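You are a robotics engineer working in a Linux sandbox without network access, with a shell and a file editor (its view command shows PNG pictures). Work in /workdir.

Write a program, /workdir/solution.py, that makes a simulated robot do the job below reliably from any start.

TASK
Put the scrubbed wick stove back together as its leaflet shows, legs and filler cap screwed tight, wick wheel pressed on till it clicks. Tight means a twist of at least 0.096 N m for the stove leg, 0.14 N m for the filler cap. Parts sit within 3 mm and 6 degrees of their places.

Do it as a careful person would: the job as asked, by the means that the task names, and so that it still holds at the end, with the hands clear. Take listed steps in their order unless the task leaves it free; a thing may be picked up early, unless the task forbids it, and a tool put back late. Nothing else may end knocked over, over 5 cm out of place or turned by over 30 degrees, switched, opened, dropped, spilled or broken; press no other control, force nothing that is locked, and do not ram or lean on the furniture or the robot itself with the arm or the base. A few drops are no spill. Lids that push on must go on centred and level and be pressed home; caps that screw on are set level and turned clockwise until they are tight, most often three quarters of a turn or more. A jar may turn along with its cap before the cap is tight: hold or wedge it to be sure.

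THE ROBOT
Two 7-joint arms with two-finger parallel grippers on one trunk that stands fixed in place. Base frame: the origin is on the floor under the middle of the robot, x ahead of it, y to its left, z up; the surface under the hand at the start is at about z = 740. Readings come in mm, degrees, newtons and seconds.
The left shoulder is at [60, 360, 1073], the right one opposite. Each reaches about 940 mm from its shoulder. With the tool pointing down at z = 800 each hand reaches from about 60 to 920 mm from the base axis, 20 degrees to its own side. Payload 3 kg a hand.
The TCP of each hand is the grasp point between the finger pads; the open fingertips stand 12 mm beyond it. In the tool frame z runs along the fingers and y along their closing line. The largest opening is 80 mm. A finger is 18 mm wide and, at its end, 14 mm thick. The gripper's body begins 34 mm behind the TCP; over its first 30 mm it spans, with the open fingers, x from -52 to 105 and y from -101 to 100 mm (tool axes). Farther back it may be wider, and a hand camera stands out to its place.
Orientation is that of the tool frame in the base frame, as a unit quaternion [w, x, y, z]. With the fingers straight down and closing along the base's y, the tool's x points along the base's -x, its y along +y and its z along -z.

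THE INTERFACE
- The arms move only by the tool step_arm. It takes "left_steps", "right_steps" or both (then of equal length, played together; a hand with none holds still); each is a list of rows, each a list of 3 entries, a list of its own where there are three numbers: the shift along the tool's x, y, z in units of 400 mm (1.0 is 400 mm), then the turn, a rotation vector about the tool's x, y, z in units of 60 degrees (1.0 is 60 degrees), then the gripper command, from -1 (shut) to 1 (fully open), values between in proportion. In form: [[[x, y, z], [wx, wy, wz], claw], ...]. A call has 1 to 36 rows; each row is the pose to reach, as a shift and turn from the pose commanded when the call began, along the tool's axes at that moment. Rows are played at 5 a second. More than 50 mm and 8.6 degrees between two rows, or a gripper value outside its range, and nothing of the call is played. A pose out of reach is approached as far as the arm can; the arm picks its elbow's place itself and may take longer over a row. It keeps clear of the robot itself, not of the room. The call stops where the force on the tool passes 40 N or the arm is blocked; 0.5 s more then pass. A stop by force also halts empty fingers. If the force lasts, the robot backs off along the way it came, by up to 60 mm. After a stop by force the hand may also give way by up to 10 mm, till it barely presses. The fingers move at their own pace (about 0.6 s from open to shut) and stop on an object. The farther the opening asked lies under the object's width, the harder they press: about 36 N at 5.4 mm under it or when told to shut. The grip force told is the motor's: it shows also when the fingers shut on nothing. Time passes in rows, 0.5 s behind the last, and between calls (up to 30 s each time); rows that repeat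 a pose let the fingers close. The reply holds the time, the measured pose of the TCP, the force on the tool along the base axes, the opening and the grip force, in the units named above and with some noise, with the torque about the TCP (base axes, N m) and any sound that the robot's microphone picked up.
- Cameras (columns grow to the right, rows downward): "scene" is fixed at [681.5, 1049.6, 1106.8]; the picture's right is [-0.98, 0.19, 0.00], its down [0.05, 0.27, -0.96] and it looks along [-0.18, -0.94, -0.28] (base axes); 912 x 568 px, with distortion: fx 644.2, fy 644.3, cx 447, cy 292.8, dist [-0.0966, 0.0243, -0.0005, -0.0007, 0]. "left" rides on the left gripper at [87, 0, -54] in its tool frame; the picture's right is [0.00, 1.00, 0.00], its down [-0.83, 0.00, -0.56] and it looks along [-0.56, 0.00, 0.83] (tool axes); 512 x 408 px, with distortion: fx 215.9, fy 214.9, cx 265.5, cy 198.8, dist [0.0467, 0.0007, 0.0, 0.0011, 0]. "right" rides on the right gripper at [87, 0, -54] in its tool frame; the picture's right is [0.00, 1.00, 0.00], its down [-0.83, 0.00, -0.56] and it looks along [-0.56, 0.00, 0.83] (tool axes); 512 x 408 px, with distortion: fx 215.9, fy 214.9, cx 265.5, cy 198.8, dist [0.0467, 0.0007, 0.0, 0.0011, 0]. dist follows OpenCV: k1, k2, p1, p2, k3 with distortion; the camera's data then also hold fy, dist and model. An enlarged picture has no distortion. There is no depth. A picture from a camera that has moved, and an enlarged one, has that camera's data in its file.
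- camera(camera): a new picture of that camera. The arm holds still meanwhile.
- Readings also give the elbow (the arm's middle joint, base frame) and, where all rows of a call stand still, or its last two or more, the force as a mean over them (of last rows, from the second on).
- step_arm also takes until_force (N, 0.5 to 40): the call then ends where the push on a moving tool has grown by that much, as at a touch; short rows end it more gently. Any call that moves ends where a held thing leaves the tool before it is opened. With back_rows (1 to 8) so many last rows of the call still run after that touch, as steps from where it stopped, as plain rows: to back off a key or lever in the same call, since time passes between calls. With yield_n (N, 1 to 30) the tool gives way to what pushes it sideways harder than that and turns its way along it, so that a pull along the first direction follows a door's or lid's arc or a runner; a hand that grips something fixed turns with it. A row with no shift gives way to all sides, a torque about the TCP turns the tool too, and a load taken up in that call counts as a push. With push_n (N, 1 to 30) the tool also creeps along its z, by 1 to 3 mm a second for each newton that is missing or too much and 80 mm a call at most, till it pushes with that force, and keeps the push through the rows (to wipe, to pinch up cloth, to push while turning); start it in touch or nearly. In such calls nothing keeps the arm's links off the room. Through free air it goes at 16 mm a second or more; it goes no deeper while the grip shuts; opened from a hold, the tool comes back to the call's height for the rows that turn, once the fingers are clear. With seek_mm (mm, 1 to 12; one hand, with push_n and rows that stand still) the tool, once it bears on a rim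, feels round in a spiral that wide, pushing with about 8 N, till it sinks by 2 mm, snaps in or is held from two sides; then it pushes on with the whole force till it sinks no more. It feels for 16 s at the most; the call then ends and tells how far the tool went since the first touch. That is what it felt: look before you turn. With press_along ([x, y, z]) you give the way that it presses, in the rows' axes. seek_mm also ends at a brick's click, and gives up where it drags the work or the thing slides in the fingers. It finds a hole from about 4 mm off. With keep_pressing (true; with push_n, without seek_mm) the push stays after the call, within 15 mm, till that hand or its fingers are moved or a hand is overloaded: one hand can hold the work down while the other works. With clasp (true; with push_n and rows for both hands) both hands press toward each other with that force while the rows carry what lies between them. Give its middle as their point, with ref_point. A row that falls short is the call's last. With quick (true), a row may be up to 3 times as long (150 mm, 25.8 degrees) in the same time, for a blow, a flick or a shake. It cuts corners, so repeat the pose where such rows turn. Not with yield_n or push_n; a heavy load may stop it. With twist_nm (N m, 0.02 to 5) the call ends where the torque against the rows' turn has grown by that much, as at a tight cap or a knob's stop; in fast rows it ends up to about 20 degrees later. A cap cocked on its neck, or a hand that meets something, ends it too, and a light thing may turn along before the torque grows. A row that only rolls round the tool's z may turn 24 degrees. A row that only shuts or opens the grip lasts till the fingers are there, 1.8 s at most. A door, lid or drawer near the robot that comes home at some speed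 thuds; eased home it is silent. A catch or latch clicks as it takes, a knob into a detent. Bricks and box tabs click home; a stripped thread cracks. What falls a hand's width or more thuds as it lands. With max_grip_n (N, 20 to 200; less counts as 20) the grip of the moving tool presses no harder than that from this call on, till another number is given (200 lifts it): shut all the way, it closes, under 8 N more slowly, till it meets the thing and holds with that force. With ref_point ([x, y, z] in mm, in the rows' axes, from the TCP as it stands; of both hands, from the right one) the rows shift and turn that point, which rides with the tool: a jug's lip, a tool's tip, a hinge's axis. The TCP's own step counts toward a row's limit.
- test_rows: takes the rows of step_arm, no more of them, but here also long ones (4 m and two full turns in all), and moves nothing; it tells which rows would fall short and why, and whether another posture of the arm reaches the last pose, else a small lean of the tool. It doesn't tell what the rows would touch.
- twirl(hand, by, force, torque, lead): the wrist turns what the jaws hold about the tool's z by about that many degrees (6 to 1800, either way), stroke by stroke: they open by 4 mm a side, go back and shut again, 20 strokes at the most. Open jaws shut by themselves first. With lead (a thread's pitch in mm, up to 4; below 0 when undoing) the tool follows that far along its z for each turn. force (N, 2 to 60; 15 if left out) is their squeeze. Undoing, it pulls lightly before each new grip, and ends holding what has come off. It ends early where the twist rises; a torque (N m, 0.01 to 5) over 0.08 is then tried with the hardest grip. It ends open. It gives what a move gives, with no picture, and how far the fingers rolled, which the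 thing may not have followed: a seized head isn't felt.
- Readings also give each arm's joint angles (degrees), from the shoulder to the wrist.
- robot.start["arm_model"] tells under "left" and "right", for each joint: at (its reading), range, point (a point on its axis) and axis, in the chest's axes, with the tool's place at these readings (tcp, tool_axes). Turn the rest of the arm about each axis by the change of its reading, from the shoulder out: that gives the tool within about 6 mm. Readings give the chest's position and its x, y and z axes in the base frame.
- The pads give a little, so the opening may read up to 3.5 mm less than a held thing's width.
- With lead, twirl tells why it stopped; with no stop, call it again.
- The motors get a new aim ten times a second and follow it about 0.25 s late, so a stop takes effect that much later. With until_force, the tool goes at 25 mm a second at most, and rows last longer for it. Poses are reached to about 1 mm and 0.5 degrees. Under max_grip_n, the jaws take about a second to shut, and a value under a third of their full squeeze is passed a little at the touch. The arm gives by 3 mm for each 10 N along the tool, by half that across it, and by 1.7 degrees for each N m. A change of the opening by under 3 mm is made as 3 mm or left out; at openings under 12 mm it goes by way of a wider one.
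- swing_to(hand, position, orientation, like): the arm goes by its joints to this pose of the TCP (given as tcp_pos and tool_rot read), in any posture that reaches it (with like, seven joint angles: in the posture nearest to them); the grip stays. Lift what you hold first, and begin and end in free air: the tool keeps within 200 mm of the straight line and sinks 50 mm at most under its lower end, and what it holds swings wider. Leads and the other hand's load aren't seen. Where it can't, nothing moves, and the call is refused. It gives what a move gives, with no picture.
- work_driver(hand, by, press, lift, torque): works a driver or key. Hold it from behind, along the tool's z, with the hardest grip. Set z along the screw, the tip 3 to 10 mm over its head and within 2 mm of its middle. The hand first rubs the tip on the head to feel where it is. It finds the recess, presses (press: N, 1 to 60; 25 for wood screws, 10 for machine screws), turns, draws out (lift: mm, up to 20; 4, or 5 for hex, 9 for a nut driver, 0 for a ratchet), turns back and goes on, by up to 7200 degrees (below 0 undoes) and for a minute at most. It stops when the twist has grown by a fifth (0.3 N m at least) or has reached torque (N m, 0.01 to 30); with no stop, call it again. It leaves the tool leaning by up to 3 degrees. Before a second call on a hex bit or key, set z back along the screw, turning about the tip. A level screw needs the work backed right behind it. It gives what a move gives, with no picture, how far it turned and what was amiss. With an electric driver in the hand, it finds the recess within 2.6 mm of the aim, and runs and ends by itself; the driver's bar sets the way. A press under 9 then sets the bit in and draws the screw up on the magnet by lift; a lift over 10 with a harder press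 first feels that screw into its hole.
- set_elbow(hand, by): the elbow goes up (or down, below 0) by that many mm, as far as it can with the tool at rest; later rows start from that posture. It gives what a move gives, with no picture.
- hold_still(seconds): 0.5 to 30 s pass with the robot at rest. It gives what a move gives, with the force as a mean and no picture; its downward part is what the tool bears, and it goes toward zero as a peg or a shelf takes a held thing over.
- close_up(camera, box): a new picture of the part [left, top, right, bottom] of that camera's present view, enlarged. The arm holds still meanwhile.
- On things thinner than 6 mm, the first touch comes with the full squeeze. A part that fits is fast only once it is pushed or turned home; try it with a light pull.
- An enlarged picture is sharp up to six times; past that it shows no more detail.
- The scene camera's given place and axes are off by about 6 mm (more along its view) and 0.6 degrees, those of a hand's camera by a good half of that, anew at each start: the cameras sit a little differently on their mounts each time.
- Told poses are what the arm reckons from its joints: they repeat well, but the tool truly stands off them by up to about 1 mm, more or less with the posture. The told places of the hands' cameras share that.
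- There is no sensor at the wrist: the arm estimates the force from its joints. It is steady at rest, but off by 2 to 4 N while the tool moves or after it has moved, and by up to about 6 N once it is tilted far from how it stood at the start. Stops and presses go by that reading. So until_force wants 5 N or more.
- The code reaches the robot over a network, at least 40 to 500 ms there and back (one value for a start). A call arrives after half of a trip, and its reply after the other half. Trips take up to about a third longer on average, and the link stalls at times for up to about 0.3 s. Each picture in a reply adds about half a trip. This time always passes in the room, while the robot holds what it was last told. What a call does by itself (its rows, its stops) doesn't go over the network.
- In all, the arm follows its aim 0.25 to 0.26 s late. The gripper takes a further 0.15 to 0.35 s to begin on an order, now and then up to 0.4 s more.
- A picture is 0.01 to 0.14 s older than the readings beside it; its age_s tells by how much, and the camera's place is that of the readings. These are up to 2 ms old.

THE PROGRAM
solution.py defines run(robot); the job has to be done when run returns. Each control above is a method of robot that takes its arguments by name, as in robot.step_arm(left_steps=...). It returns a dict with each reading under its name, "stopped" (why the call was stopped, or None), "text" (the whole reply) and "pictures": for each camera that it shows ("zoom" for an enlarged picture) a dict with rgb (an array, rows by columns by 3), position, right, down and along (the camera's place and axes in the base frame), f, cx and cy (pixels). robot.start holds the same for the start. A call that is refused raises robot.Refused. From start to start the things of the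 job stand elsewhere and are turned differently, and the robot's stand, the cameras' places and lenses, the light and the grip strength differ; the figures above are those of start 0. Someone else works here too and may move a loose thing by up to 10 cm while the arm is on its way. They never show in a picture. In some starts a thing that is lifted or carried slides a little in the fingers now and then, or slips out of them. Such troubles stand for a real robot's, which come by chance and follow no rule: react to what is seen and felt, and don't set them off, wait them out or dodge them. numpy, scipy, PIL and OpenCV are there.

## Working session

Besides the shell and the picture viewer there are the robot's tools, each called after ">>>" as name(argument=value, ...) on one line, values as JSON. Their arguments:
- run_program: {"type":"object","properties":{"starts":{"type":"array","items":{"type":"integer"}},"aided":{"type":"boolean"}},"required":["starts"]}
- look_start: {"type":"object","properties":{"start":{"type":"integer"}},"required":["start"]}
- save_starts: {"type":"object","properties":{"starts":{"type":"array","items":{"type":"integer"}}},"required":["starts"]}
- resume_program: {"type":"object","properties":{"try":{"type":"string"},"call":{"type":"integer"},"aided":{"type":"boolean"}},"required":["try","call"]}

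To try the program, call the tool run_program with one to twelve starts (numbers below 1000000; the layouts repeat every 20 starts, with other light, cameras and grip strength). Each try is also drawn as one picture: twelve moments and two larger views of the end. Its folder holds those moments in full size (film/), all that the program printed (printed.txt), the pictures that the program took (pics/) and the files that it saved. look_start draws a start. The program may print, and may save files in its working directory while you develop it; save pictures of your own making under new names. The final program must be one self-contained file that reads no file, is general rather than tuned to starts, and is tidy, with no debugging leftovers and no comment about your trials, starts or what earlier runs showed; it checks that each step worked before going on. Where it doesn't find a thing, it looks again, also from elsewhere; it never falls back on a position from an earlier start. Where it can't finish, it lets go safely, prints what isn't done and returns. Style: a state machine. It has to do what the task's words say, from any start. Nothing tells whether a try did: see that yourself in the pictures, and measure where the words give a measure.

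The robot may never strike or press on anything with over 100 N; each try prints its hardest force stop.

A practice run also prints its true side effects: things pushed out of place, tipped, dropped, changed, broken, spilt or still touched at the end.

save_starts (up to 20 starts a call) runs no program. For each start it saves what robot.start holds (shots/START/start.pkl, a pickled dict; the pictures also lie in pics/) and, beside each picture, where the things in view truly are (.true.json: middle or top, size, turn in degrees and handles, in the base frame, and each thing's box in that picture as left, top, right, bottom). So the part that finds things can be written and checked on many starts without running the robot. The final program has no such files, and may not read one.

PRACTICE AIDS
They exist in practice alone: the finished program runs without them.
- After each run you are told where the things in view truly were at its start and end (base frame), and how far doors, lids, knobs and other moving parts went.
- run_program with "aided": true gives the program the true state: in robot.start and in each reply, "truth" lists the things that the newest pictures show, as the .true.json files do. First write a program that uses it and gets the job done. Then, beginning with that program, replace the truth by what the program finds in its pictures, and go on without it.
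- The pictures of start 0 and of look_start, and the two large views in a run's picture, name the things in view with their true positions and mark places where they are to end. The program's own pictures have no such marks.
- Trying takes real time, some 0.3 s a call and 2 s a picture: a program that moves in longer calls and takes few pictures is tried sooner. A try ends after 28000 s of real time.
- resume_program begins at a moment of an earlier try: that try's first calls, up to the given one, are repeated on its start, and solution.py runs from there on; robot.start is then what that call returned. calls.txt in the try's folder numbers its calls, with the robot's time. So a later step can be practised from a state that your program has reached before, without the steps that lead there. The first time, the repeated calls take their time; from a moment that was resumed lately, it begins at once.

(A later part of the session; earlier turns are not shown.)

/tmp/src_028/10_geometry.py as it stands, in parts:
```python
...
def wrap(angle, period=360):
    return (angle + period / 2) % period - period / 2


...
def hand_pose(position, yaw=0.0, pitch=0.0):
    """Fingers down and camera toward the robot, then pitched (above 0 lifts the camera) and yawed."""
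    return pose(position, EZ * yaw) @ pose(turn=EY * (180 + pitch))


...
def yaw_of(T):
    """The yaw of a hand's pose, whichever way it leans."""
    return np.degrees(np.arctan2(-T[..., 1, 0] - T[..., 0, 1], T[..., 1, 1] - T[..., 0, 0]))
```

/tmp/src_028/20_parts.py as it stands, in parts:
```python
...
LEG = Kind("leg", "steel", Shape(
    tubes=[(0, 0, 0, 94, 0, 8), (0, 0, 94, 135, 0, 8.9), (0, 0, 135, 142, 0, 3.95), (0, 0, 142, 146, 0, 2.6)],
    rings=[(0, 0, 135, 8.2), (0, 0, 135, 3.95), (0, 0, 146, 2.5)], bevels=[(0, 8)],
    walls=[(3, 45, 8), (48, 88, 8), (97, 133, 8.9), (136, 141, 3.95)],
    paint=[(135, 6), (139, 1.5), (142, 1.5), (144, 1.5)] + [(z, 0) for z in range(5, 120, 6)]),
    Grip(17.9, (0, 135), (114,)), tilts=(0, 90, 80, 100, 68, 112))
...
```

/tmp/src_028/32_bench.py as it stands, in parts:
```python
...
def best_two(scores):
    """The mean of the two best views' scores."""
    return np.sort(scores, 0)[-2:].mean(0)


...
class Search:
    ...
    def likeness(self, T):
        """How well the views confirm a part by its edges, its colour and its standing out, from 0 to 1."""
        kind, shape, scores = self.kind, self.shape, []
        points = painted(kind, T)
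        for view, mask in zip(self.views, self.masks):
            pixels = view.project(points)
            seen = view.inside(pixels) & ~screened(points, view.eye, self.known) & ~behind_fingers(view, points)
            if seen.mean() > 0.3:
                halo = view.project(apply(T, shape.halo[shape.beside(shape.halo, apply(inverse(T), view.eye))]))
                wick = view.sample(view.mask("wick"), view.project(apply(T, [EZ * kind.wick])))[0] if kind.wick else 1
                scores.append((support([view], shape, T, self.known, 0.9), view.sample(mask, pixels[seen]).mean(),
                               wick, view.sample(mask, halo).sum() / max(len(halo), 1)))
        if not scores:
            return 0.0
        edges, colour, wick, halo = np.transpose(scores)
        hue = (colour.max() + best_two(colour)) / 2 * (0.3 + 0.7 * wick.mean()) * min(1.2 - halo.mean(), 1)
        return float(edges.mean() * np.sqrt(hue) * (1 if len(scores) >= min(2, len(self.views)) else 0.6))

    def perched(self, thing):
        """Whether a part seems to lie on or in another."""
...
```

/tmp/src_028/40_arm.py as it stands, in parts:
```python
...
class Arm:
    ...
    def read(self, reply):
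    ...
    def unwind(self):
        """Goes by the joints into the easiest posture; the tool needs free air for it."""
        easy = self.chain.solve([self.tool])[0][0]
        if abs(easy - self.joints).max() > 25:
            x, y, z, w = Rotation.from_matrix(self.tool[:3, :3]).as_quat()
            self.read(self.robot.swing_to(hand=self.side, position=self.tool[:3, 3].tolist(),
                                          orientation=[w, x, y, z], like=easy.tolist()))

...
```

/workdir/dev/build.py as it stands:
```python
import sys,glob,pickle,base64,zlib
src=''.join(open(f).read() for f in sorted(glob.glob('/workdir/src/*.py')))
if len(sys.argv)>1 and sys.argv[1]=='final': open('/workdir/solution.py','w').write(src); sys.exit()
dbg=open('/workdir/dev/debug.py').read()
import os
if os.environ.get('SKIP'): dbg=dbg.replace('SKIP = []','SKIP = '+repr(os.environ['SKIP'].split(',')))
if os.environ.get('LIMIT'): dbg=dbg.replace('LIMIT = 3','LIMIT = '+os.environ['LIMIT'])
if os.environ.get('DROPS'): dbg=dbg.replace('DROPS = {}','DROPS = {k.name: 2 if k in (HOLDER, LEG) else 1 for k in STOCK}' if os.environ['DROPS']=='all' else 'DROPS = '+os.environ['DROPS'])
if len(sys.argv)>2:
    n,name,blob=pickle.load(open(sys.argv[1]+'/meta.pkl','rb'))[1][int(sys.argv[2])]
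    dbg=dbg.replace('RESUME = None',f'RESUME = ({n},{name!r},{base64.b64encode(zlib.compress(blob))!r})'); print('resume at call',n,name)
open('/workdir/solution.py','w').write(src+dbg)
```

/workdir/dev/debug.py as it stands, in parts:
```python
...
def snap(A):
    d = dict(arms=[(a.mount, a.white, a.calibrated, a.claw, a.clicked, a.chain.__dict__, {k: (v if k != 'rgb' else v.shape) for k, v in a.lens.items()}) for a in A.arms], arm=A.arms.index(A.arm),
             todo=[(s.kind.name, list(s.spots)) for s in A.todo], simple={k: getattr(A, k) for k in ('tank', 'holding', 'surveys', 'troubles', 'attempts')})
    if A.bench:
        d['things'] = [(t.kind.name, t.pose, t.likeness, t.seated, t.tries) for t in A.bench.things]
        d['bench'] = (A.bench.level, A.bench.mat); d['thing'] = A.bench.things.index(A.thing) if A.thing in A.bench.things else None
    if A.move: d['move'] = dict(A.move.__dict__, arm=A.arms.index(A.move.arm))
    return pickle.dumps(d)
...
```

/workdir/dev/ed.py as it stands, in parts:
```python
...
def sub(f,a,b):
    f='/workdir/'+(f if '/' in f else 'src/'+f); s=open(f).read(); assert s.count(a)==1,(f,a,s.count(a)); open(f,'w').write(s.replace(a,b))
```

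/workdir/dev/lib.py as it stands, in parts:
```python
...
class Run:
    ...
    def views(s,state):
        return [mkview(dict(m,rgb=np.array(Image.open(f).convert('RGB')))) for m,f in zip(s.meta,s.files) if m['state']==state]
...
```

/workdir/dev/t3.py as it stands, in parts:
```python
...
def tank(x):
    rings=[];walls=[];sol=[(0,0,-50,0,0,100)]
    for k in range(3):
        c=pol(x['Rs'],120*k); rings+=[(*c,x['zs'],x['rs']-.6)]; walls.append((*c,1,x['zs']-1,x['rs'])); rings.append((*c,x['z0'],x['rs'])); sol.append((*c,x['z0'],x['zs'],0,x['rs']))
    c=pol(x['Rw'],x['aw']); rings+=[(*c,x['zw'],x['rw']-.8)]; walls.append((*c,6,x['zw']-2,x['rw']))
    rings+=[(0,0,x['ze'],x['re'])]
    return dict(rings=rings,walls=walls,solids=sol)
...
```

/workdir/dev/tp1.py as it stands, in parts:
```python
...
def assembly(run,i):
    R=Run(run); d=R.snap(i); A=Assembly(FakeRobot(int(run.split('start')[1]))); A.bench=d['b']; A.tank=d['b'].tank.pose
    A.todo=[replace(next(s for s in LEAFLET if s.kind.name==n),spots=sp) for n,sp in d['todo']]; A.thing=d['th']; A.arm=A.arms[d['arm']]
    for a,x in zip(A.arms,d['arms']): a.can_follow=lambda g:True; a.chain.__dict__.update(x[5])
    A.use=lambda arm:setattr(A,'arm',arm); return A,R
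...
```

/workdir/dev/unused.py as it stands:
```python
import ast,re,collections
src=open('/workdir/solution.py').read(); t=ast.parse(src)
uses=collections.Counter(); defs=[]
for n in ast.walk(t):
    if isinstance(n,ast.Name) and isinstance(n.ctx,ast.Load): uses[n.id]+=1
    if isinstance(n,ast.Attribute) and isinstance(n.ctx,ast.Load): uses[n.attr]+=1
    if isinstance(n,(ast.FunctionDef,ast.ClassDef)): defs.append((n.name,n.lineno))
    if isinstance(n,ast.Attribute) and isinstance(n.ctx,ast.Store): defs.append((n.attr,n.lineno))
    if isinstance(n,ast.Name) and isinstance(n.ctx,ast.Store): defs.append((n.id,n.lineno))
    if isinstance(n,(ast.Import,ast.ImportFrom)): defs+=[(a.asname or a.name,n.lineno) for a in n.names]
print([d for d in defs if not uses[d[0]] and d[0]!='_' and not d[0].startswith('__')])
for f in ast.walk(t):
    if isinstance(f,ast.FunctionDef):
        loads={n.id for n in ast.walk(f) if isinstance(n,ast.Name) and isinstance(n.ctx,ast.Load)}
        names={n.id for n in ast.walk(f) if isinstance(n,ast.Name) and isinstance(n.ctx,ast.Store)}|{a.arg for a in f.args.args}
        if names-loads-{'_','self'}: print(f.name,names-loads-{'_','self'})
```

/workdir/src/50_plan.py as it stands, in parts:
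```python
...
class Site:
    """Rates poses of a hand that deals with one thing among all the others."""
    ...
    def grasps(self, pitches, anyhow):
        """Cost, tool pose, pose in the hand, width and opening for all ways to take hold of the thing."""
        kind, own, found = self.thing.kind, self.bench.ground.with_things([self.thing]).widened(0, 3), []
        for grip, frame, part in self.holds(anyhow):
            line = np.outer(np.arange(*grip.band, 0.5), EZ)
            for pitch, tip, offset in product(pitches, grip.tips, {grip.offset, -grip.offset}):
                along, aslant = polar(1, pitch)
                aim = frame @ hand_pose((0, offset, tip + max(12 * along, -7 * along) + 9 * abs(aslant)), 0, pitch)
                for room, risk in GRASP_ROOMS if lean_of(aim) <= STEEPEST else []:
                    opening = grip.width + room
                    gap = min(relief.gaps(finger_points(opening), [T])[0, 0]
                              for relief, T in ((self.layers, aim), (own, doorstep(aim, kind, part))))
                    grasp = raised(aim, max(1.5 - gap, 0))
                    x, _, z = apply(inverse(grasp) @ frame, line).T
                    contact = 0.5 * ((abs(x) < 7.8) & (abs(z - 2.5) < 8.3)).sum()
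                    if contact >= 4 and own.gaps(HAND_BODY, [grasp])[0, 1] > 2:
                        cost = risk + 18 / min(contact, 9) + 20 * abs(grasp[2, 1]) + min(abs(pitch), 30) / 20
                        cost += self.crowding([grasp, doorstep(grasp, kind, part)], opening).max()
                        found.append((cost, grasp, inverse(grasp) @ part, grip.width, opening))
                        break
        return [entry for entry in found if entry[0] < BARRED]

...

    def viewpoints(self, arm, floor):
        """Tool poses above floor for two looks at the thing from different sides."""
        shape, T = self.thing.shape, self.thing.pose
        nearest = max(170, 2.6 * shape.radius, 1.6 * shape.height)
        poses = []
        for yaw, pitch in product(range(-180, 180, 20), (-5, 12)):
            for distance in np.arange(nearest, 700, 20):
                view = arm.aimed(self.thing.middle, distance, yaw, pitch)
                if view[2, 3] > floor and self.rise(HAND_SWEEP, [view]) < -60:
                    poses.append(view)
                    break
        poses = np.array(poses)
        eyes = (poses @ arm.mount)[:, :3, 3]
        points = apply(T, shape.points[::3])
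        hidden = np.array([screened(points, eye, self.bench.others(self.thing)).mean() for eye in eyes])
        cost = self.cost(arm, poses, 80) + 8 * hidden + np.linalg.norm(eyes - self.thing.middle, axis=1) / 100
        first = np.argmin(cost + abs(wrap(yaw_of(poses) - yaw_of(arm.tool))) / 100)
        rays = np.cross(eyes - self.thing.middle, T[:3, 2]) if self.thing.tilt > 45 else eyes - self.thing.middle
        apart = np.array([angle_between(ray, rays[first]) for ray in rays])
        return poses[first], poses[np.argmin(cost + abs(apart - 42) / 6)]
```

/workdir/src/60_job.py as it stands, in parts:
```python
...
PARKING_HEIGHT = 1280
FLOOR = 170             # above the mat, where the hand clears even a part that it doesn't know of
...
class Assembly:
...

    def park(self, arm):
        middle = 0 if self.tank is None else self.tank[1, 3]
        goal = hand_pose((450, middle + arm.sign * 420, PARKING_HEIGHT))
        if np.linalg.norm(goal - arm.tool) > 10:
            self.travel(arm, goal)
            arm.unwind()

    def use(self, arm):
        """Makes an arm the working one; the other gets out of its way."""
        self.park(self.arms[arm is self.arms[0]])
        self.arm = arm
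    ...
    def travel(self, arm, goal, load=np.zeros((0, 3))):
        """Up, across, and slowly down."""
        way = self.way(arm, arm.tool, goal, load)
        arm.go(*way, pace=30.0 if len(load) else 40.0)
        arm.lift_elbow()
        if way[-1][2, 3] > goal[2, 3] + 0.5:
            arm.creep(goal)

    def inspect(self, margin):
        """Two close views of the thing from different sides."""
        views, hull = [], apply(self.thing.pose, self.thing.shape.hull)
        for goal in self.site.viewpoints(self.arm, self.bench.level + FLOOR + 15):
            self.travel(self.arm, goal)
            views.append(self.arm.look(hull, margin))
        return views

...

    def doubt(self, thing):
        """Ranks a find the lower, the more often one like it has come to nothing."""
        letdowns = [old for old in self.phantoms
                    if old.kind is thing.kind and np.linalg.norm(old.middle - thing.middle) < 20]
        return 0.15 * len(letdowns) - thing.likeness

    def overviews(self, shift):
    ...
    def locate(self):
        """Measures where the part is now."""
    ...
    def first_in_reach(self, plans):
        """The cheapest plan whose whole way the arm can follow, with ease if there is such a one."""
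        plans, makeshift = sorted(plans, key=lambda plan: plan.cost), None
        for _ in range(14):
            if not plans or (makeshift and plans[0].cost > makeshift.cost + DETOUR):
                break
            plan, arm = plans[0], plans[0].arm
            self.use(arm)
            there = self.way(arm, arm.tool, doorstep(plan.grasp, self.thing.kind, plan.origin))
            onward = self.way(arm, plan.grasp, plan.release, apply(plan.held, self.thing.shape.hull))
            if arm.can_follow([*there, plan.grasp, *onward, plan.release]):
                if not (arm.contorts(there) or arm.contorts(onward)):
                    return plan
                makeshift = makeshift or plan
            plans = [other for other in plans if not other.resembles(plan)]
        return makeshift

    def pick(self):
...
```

```bash
cd /workdir && grep -n "^\[15[6-9]\]\|^\[16[0-4]\]" -A1 runs/029_start403/log.txt | cut -c1-150 | head -30; awk '$1>=712 && $1<=741' runs/029_start403/all.txt | sed 's/real [0-9]*//' | awk '{print}' | cut -c1-230; echo; awk '$1>=376 && $1<=406' runs/029_start507/all.txt | sed 's/real [0-9]*//' | cut -c1-230; grep -n "^\[9[0-3]\]" -A3 runs/029_start507/log.txt | cut -c1-170
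```

```text
433:[156] #708 t1820 r4443 CHOOSE 
434:[157] #708 t1820 r4443 LOCATE flame spreader
435-    at [ 416.41 -505.18  760.04] by [ 0.21 -1.83 -0.77] tilt 20.0 like 0.88 14s
436:[158] #712 t1832 r4457 PLAN flame spreader
437-    #713 test_rows right hand would fall short: row 15, 16, 17, 18, 19, 20, 21, 22, 23, 24, 25, 26, 27, 28, 29, 30, 31 (row 15: joint 2, 7 at its 
--
465:[159] #739 t1832 r4497 RECOVER flame spreader
466-    #741 step_arm {'until_force': 25} p[429.8, -473.7, 1000.5] F[-0.7, -3.4, -0.8] w80.0 
467:[160] #741 t1845 r4502 SURVEY 
468-    stove True [ 0.12 -0.11] yaw -0.32 support 0.71
--
470:[161] #770 t1884 r4555 CHOOSE 
471:[162] #771 t1898 r4567 LOCATE flame spreader
472-    #775 set_elbow {'hand': 'right', 'by': 8.9} p[443.0, -522.3, 939.8] F[-0.5, -1.1, 1.5] w80.0 
--
474:[163] #776 t1908 r4578 PLAN flame spreader
475-    right cost 5.9 yaw 88>110 lean 5>15 home True -> PICK
476:[164] #777 t1908 r4579 PICK flame spreader
477-    #779 set_elbow {'hand': 'right', 'by': 8.61} p[415.7, -509.5, 933.0] F[0.5, -3.2, 0.5] w24.2 
740 step_arm right 4 {} t 1841.9  [429.4, -474.1, 940.8] [-1.0, -2.3, -0.2] [0.43, -0.06, -0.03] 80.0 [-26.5, -15.6, 6.9, 157.8, 22.8, 37.8, 82.2] None
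741 step_arm right 14 {'until_force': 25} t 1845.4  [429.8, -473.7, 1000.5] [-0.7, -3.4, -0.8] [0.47, 0.01, -0.11] 80.0 [-27.6, -23.5, 6.7, 154.6, 19.6, 48.7, 85.7] None

376 step_arm right 27 {} t 951.5  [547.2, -375.1, 932.8] [-0.2, -1.2, 0.4] [0.08, 0.0, 0.02] 10.7 [16.3, 2.1, -18.0, 138.9, 1.0, 39.2, 57.3] None
377 step_arm right 33 {'until_force': 12} t 959.0  [551.4, -374.4, 777.3] [-0.3, -1.7, 1.3] [0.19, -0.01, 0.26] 10.7 [14.4, 25.9, -13.3, 136.7, 18.0, 19.0, 45.1] None
379 step_arm right 2 {'until_force': 12} t 961.1  [551.3, -376.0, 778.7] [-0.4, -1.6, 0.8] [0.27, -0.01, 0.25] 10.7 [15.6, 25.7, -14.5, 137.2, 17.2, 18.3, 46.5] None
380 step_arm right 4 {'until_force': 12} t 962.9  [550.7, -375.1, 768.2] [-0.4, -0.9, 0.2] [0.13, -0.08, 0.16] 10.7 [15.2, 27.4, -13.8, 136.5, 17.5, 17.6, 45.9] None
382 step_arm right 2 {'until_force': 12} t 965.1  [551.6, -376.4, 767.7] [-0.9, -1.1, 0.5] [0.19, -0.14, 0.1] 10.7 [13.7, 27.4, -12.6, 136.3, 18.5, 17.7, 44.5] None
383 step_arm right 3 {'until_force': 7} t 966.6  [552.0, -376.0, 763.6] [-0.7, -1.8, 0.7] [0.33, -0.14, 0.12] 10.7 [14.0, 28.1, -12.8, 135.8, 18.3, 18.0, 44.9] None
384 step_arm right 4 {} t 968.8  [551.9, -375.9, 763.7] [-0.7, -1.8, 1.1] [0.33, -0.15, 0.12] 23.6 [14.0, 28.1, -12.8, 135.8, 18.3, 18.0, 44.9] None
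385 step_arm right 8 {'until_force': 12} t 971.3  [551.4, -375.1, 794.0] [-1.0, -0.4, 0.0] [0.15, -0.24, -0.1] 23.6 [16.3, 23.3, -15.6, 137.3, 15.7, 21.3, 46.9] None
386 step_arm right 9 {} t 974.3  [535.3, -349.2, 936.5] [-1.1, -1.3, 0.1] [0.25, -0.28, -0.05] 79.7 [20.3, 2.7, -21.8, 136.1, 14.9, 48.8, 47.8] None
388 step_arm right 17 {} t 979.3  [479.2, -436.3, 935.2] [-0.3, -0.4, 0.7] [0.01, -0.22, -0.22] 79.7 [16.4, -9.8, -28.4, 152.3, -1.1, 33.4, -51.1] None
391 step_arm right 12 {} t 985.6  [448.1, -473.9, 1280.6] [-1.3, 0.1, 0.1] [-0.05, -0.16, -0.02] 79.7 [5.3, -27.5, -15.7, 114.3, -7.5, 92.2, -8.9] None
392 set_elbow right 0 {'hand': 'right', 'by': 7.93} t 987.2  [449.2, -473.7, 1280.4] [-0.3, -0.1, -0.1] [-0.07, -0.02, 0.01] 79.7 [-7.8, -26.3, -6.2, 114.3, -3.0, 91.6, -13.4] None
237:[90] #378 t959 r2195 SEAT wick holder
238-    #381 in hand: shift [0.57 0.09 0.54] turn [-0.09 -0.67  0.  ] support 0.67
239-    #383 step_arm {'until_force': 7} p[552.0, -376.0, 763.6] F[-0.7, -1.8, 0.7] w10.7 
240-    left -0.9 side [ 0.59 -0.04] F [-0.7 -1.8  0.7]
241:[91] #383 t967 r2207 RELEASE wick holder
242:[92] #385 t971 r2214 LOCATE wick holder
243-    at [ 551.61 -370.95  755.92] by [ 0.61  4.05 -0.37] tilt 89.6 like 0.87 12s
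244:[93] #389 t979 r2225 PLAN wick holder
245-    #390 test_rows right hand would fall short: row 23, 24 (row 23: joint 2, 7 at its end (1 is at the shoulder); short by 12.0 mm and 0.0 degrees; another posture of
246-    #392 set_elbow {'hand': 'right', 'by': 7.93} p[449.2, -473.7, 1280.4] F[-0.3, -0.1, -0.1] w79.7 
247-    #393 test_rows left hand would fall short: row 15, 16, 17, 18, 19, 20, 21, 22, 23, 24, 25, 26, 27, 28, 29 (row 15: joint 7 at its end (1 is at the shoulder); shor
```

```bash
cd /workdir && cp -r src /tmp/src_029 && python - <<'EOF'
exec(open('/workdir/dev/ed.py').read())
sub('32_bench.py','''        hue = (colour.max() + best_two(colour)) / 2 * (0.3 + 0.7 * wick.mean()) * min(1.2 - halo.mean(), 1)
''','''        hue = (colour.max() + best_two(colour)) / 2 * (0.3 + 0.7 * wick.mean()) * min(1.2 - halo.mean(), 1)
        if kind is LEG and T[2, 2] > 0.97:      # its small top has the colour of whatever it mirrors
            hue = max(hue, 0.35)
''')
sub('50_plan.py','''                        cost = risk + 18 / min(contact, 9) + 20 * abs(grasp[2, 1]) + min(abs(pitch), 30) / 20
''','''                        cost = risk + 18 / min(contact, 9) + 20 * abs(grasp[2, 1]) + min(abs(pitch), 30) / 20
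                        skew = abs(grasp[:3, 1] @ part[:3, 2])      # jaws neither across nor along it may spin it
                        cost += 40 * min(skew, 1 - skew)
''')
sub('50_plan.py','''    def viewpoints(self, arm, floor):
        """Tool poses above floor for two looks at the thing from different sides."""
''','''    def viewpoints(self, arm, floor, retry):
        """Tool poses above floor for two looks at the thing from different sides; each retry gets other ones."""
''')
sub('50_plan.py','''        first = np.argmin(cost + abs(wrap(''','''        cost += np.random.default_rng(retry).uniform(0, 4 * bool(retry), len(poses))
        first = np.argmin(cost + abs(wrap(''')
sub('60_job.py','''self.site.viewpoints(self.arm, self.bench.level + FLOOR + 15):''','''self.site.viewpoints(self.arm, self.bench.level + FLOOR + 15, self.letdowns(self.thing)):''')
sub('60_job.py','''    def doubt(self, thing):
        """Ranks a find the lower, the more often one like it has come to nothing."""
        letdowns = [old for old in self.phantoms
                    if old.kind is thing.kind and np.linalg.norm(old.middle - thing.middle) < 20]
        return 0.15 * len(letdowns) - thing.likeness
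''','''    def letdowns(self, thing):
        """How often a find like this one has come to nothing."""
        return sum(np.linalg.norm(old.middle - thing.middle) < 20 for old in self.phantoms if old.kind is thing.kind)

    def doubt(self, thing):
        return 0.15 * self.letdowns(thing) - thing.likeness
''')
sub('60_job.py','''    def park(self, arm):
        middle = 0 if self.tank is None else self.tank[1, 3]
        goal = hand_pose((450, middle + arm.sign * 420, PARKING_HEIGHT))
        if np.linalg.norm(goal - arm.tool) > 10:
            self.travel(arm, goal)
            arm.unwind()
''','''    def park(self, arm):
        """Brings an arm out of the way and into an easy posture; returns whether it had to move."""
        middle = 0 if self.tank is None else self.tank[1, 3]
        goal = hand_pose((450, middle + arm.sign * 420, PARKING_HEIGHT))
        away = np.linalg.norm(goal - arm.tool) > 10
        if away:
            self.travel(arm, goal)
            arm.unwind()
        return away
''')
sub('60_job.py','''        for _ in range(14):
''','''        for _ in range(16):
''')
sub('60_job.py','''                makeshift = makeshift or plan
            plans =''','''                makeshift = makeshift or plan
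            elif self.park(arm):        # its posture may have been the hindrance
                continue
            plans =''')
EOF
cat > /tmp/v2.py <<'EOF'
exec(open('/workdir/dev/tp1.py').read().split("if __name__=='__main__':\n  for a in sys")[0])
R=Run('029_start509')
for i in (114,118,126):
    d=R.snap(i); b,th=d['b'],d['th']; best=locate(R.views(i),b,th); print(i,best.middle,round(best.tilt),'%.2f'%best.likeness)
A,R=assembly('029_start509',114); A.site=Site(A.bench,A.thing)
for k in range(3):
    A.phantoms=[A.thing]*k
    print(A.letdowns(A.thing),[(T[:3,3].round().tolist(),round(yaw_of(T))) for T in A.site.viewpoints(A.arm,920,A.letdowns(A.thing))])
EOF
timeout 250 python /tmp/v2.py & timeout 250 python dev/tp1.py 029_start403:85 029_start507:93 029_start403:158; wait; grep -n "^\[85\]" runs/029_start403/log.txt; grep -h "width [12][0-9]\.\|width 3[0-9]\." runs/02[689]*/log.txt | wc -l
```

```text
029_start403:85
  wick holder    [600. 264. 756.] tilt  91 r cost 17.8 w12 yaw -120>-120 lean 31>60 HOME 0.3s
029_start507:93
  wick holder    [ 552. -371.  756.] tilt  90 r cost 17.5 w12 yaw  120>-119 lean 30>60 HOME 0.4s
029_start403:158
  flame spreader [ 416. -505.  760.] tilt  20 r cost  5.8 w14 yaw   90> 110 lean  5>15 HOME 0.3s
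114 [660.32  46.4  822.43] 0 0.51
118 [659.92  46.66 822.53] 0 0.52
126 [660.13  46.59 822.32] 0 0.50
0 [([646.0, 47.0, 968.0], 0), ([648.0, 115.0, 973.0], -80)]
1 [([596.0, 70.0, 973.0], -20), ([665.0, 76.0, 1005.0], -100)]
2 [([646.0, 47.0, 968.0], 0), ([688.0, 57.0, 1005.0], -160)]
231:[85] #412 t885 r2437 PLAN wick holder
509
```

```bash
cd /workdir && python dev/build.py final && python dev/unused.py; awk 'length>120 {print FILENAME": "FNR}' src/*.py; python -c "
import importlib.util as u; s=u.spec_from_file_location('s','solution.py'); import sys; m=u.module_from_spec(s); sys.modules['s']=m; s.loader.exec_module(m); print(m.run)"; grep -n "open(\|pickle\|truth\|TODO" solution.py; wc -l solution.py; cp -r src /tmp/src_030; md5sum solution.py
```

```text
[('calibrate', 1626), ('survey', 1658), ('choose', 1704), ('locate', 1722), ('carry', 1865), ('seat', 1890), ('fasten', 1914), ('verify', 1965), ('recover', 2000), ('finish', 2018)]
<function run at 0x7f159fb0da80>
2029 solution.py
13ff7e8715e301f23bbf776ca0b1ee67  solution.py
```

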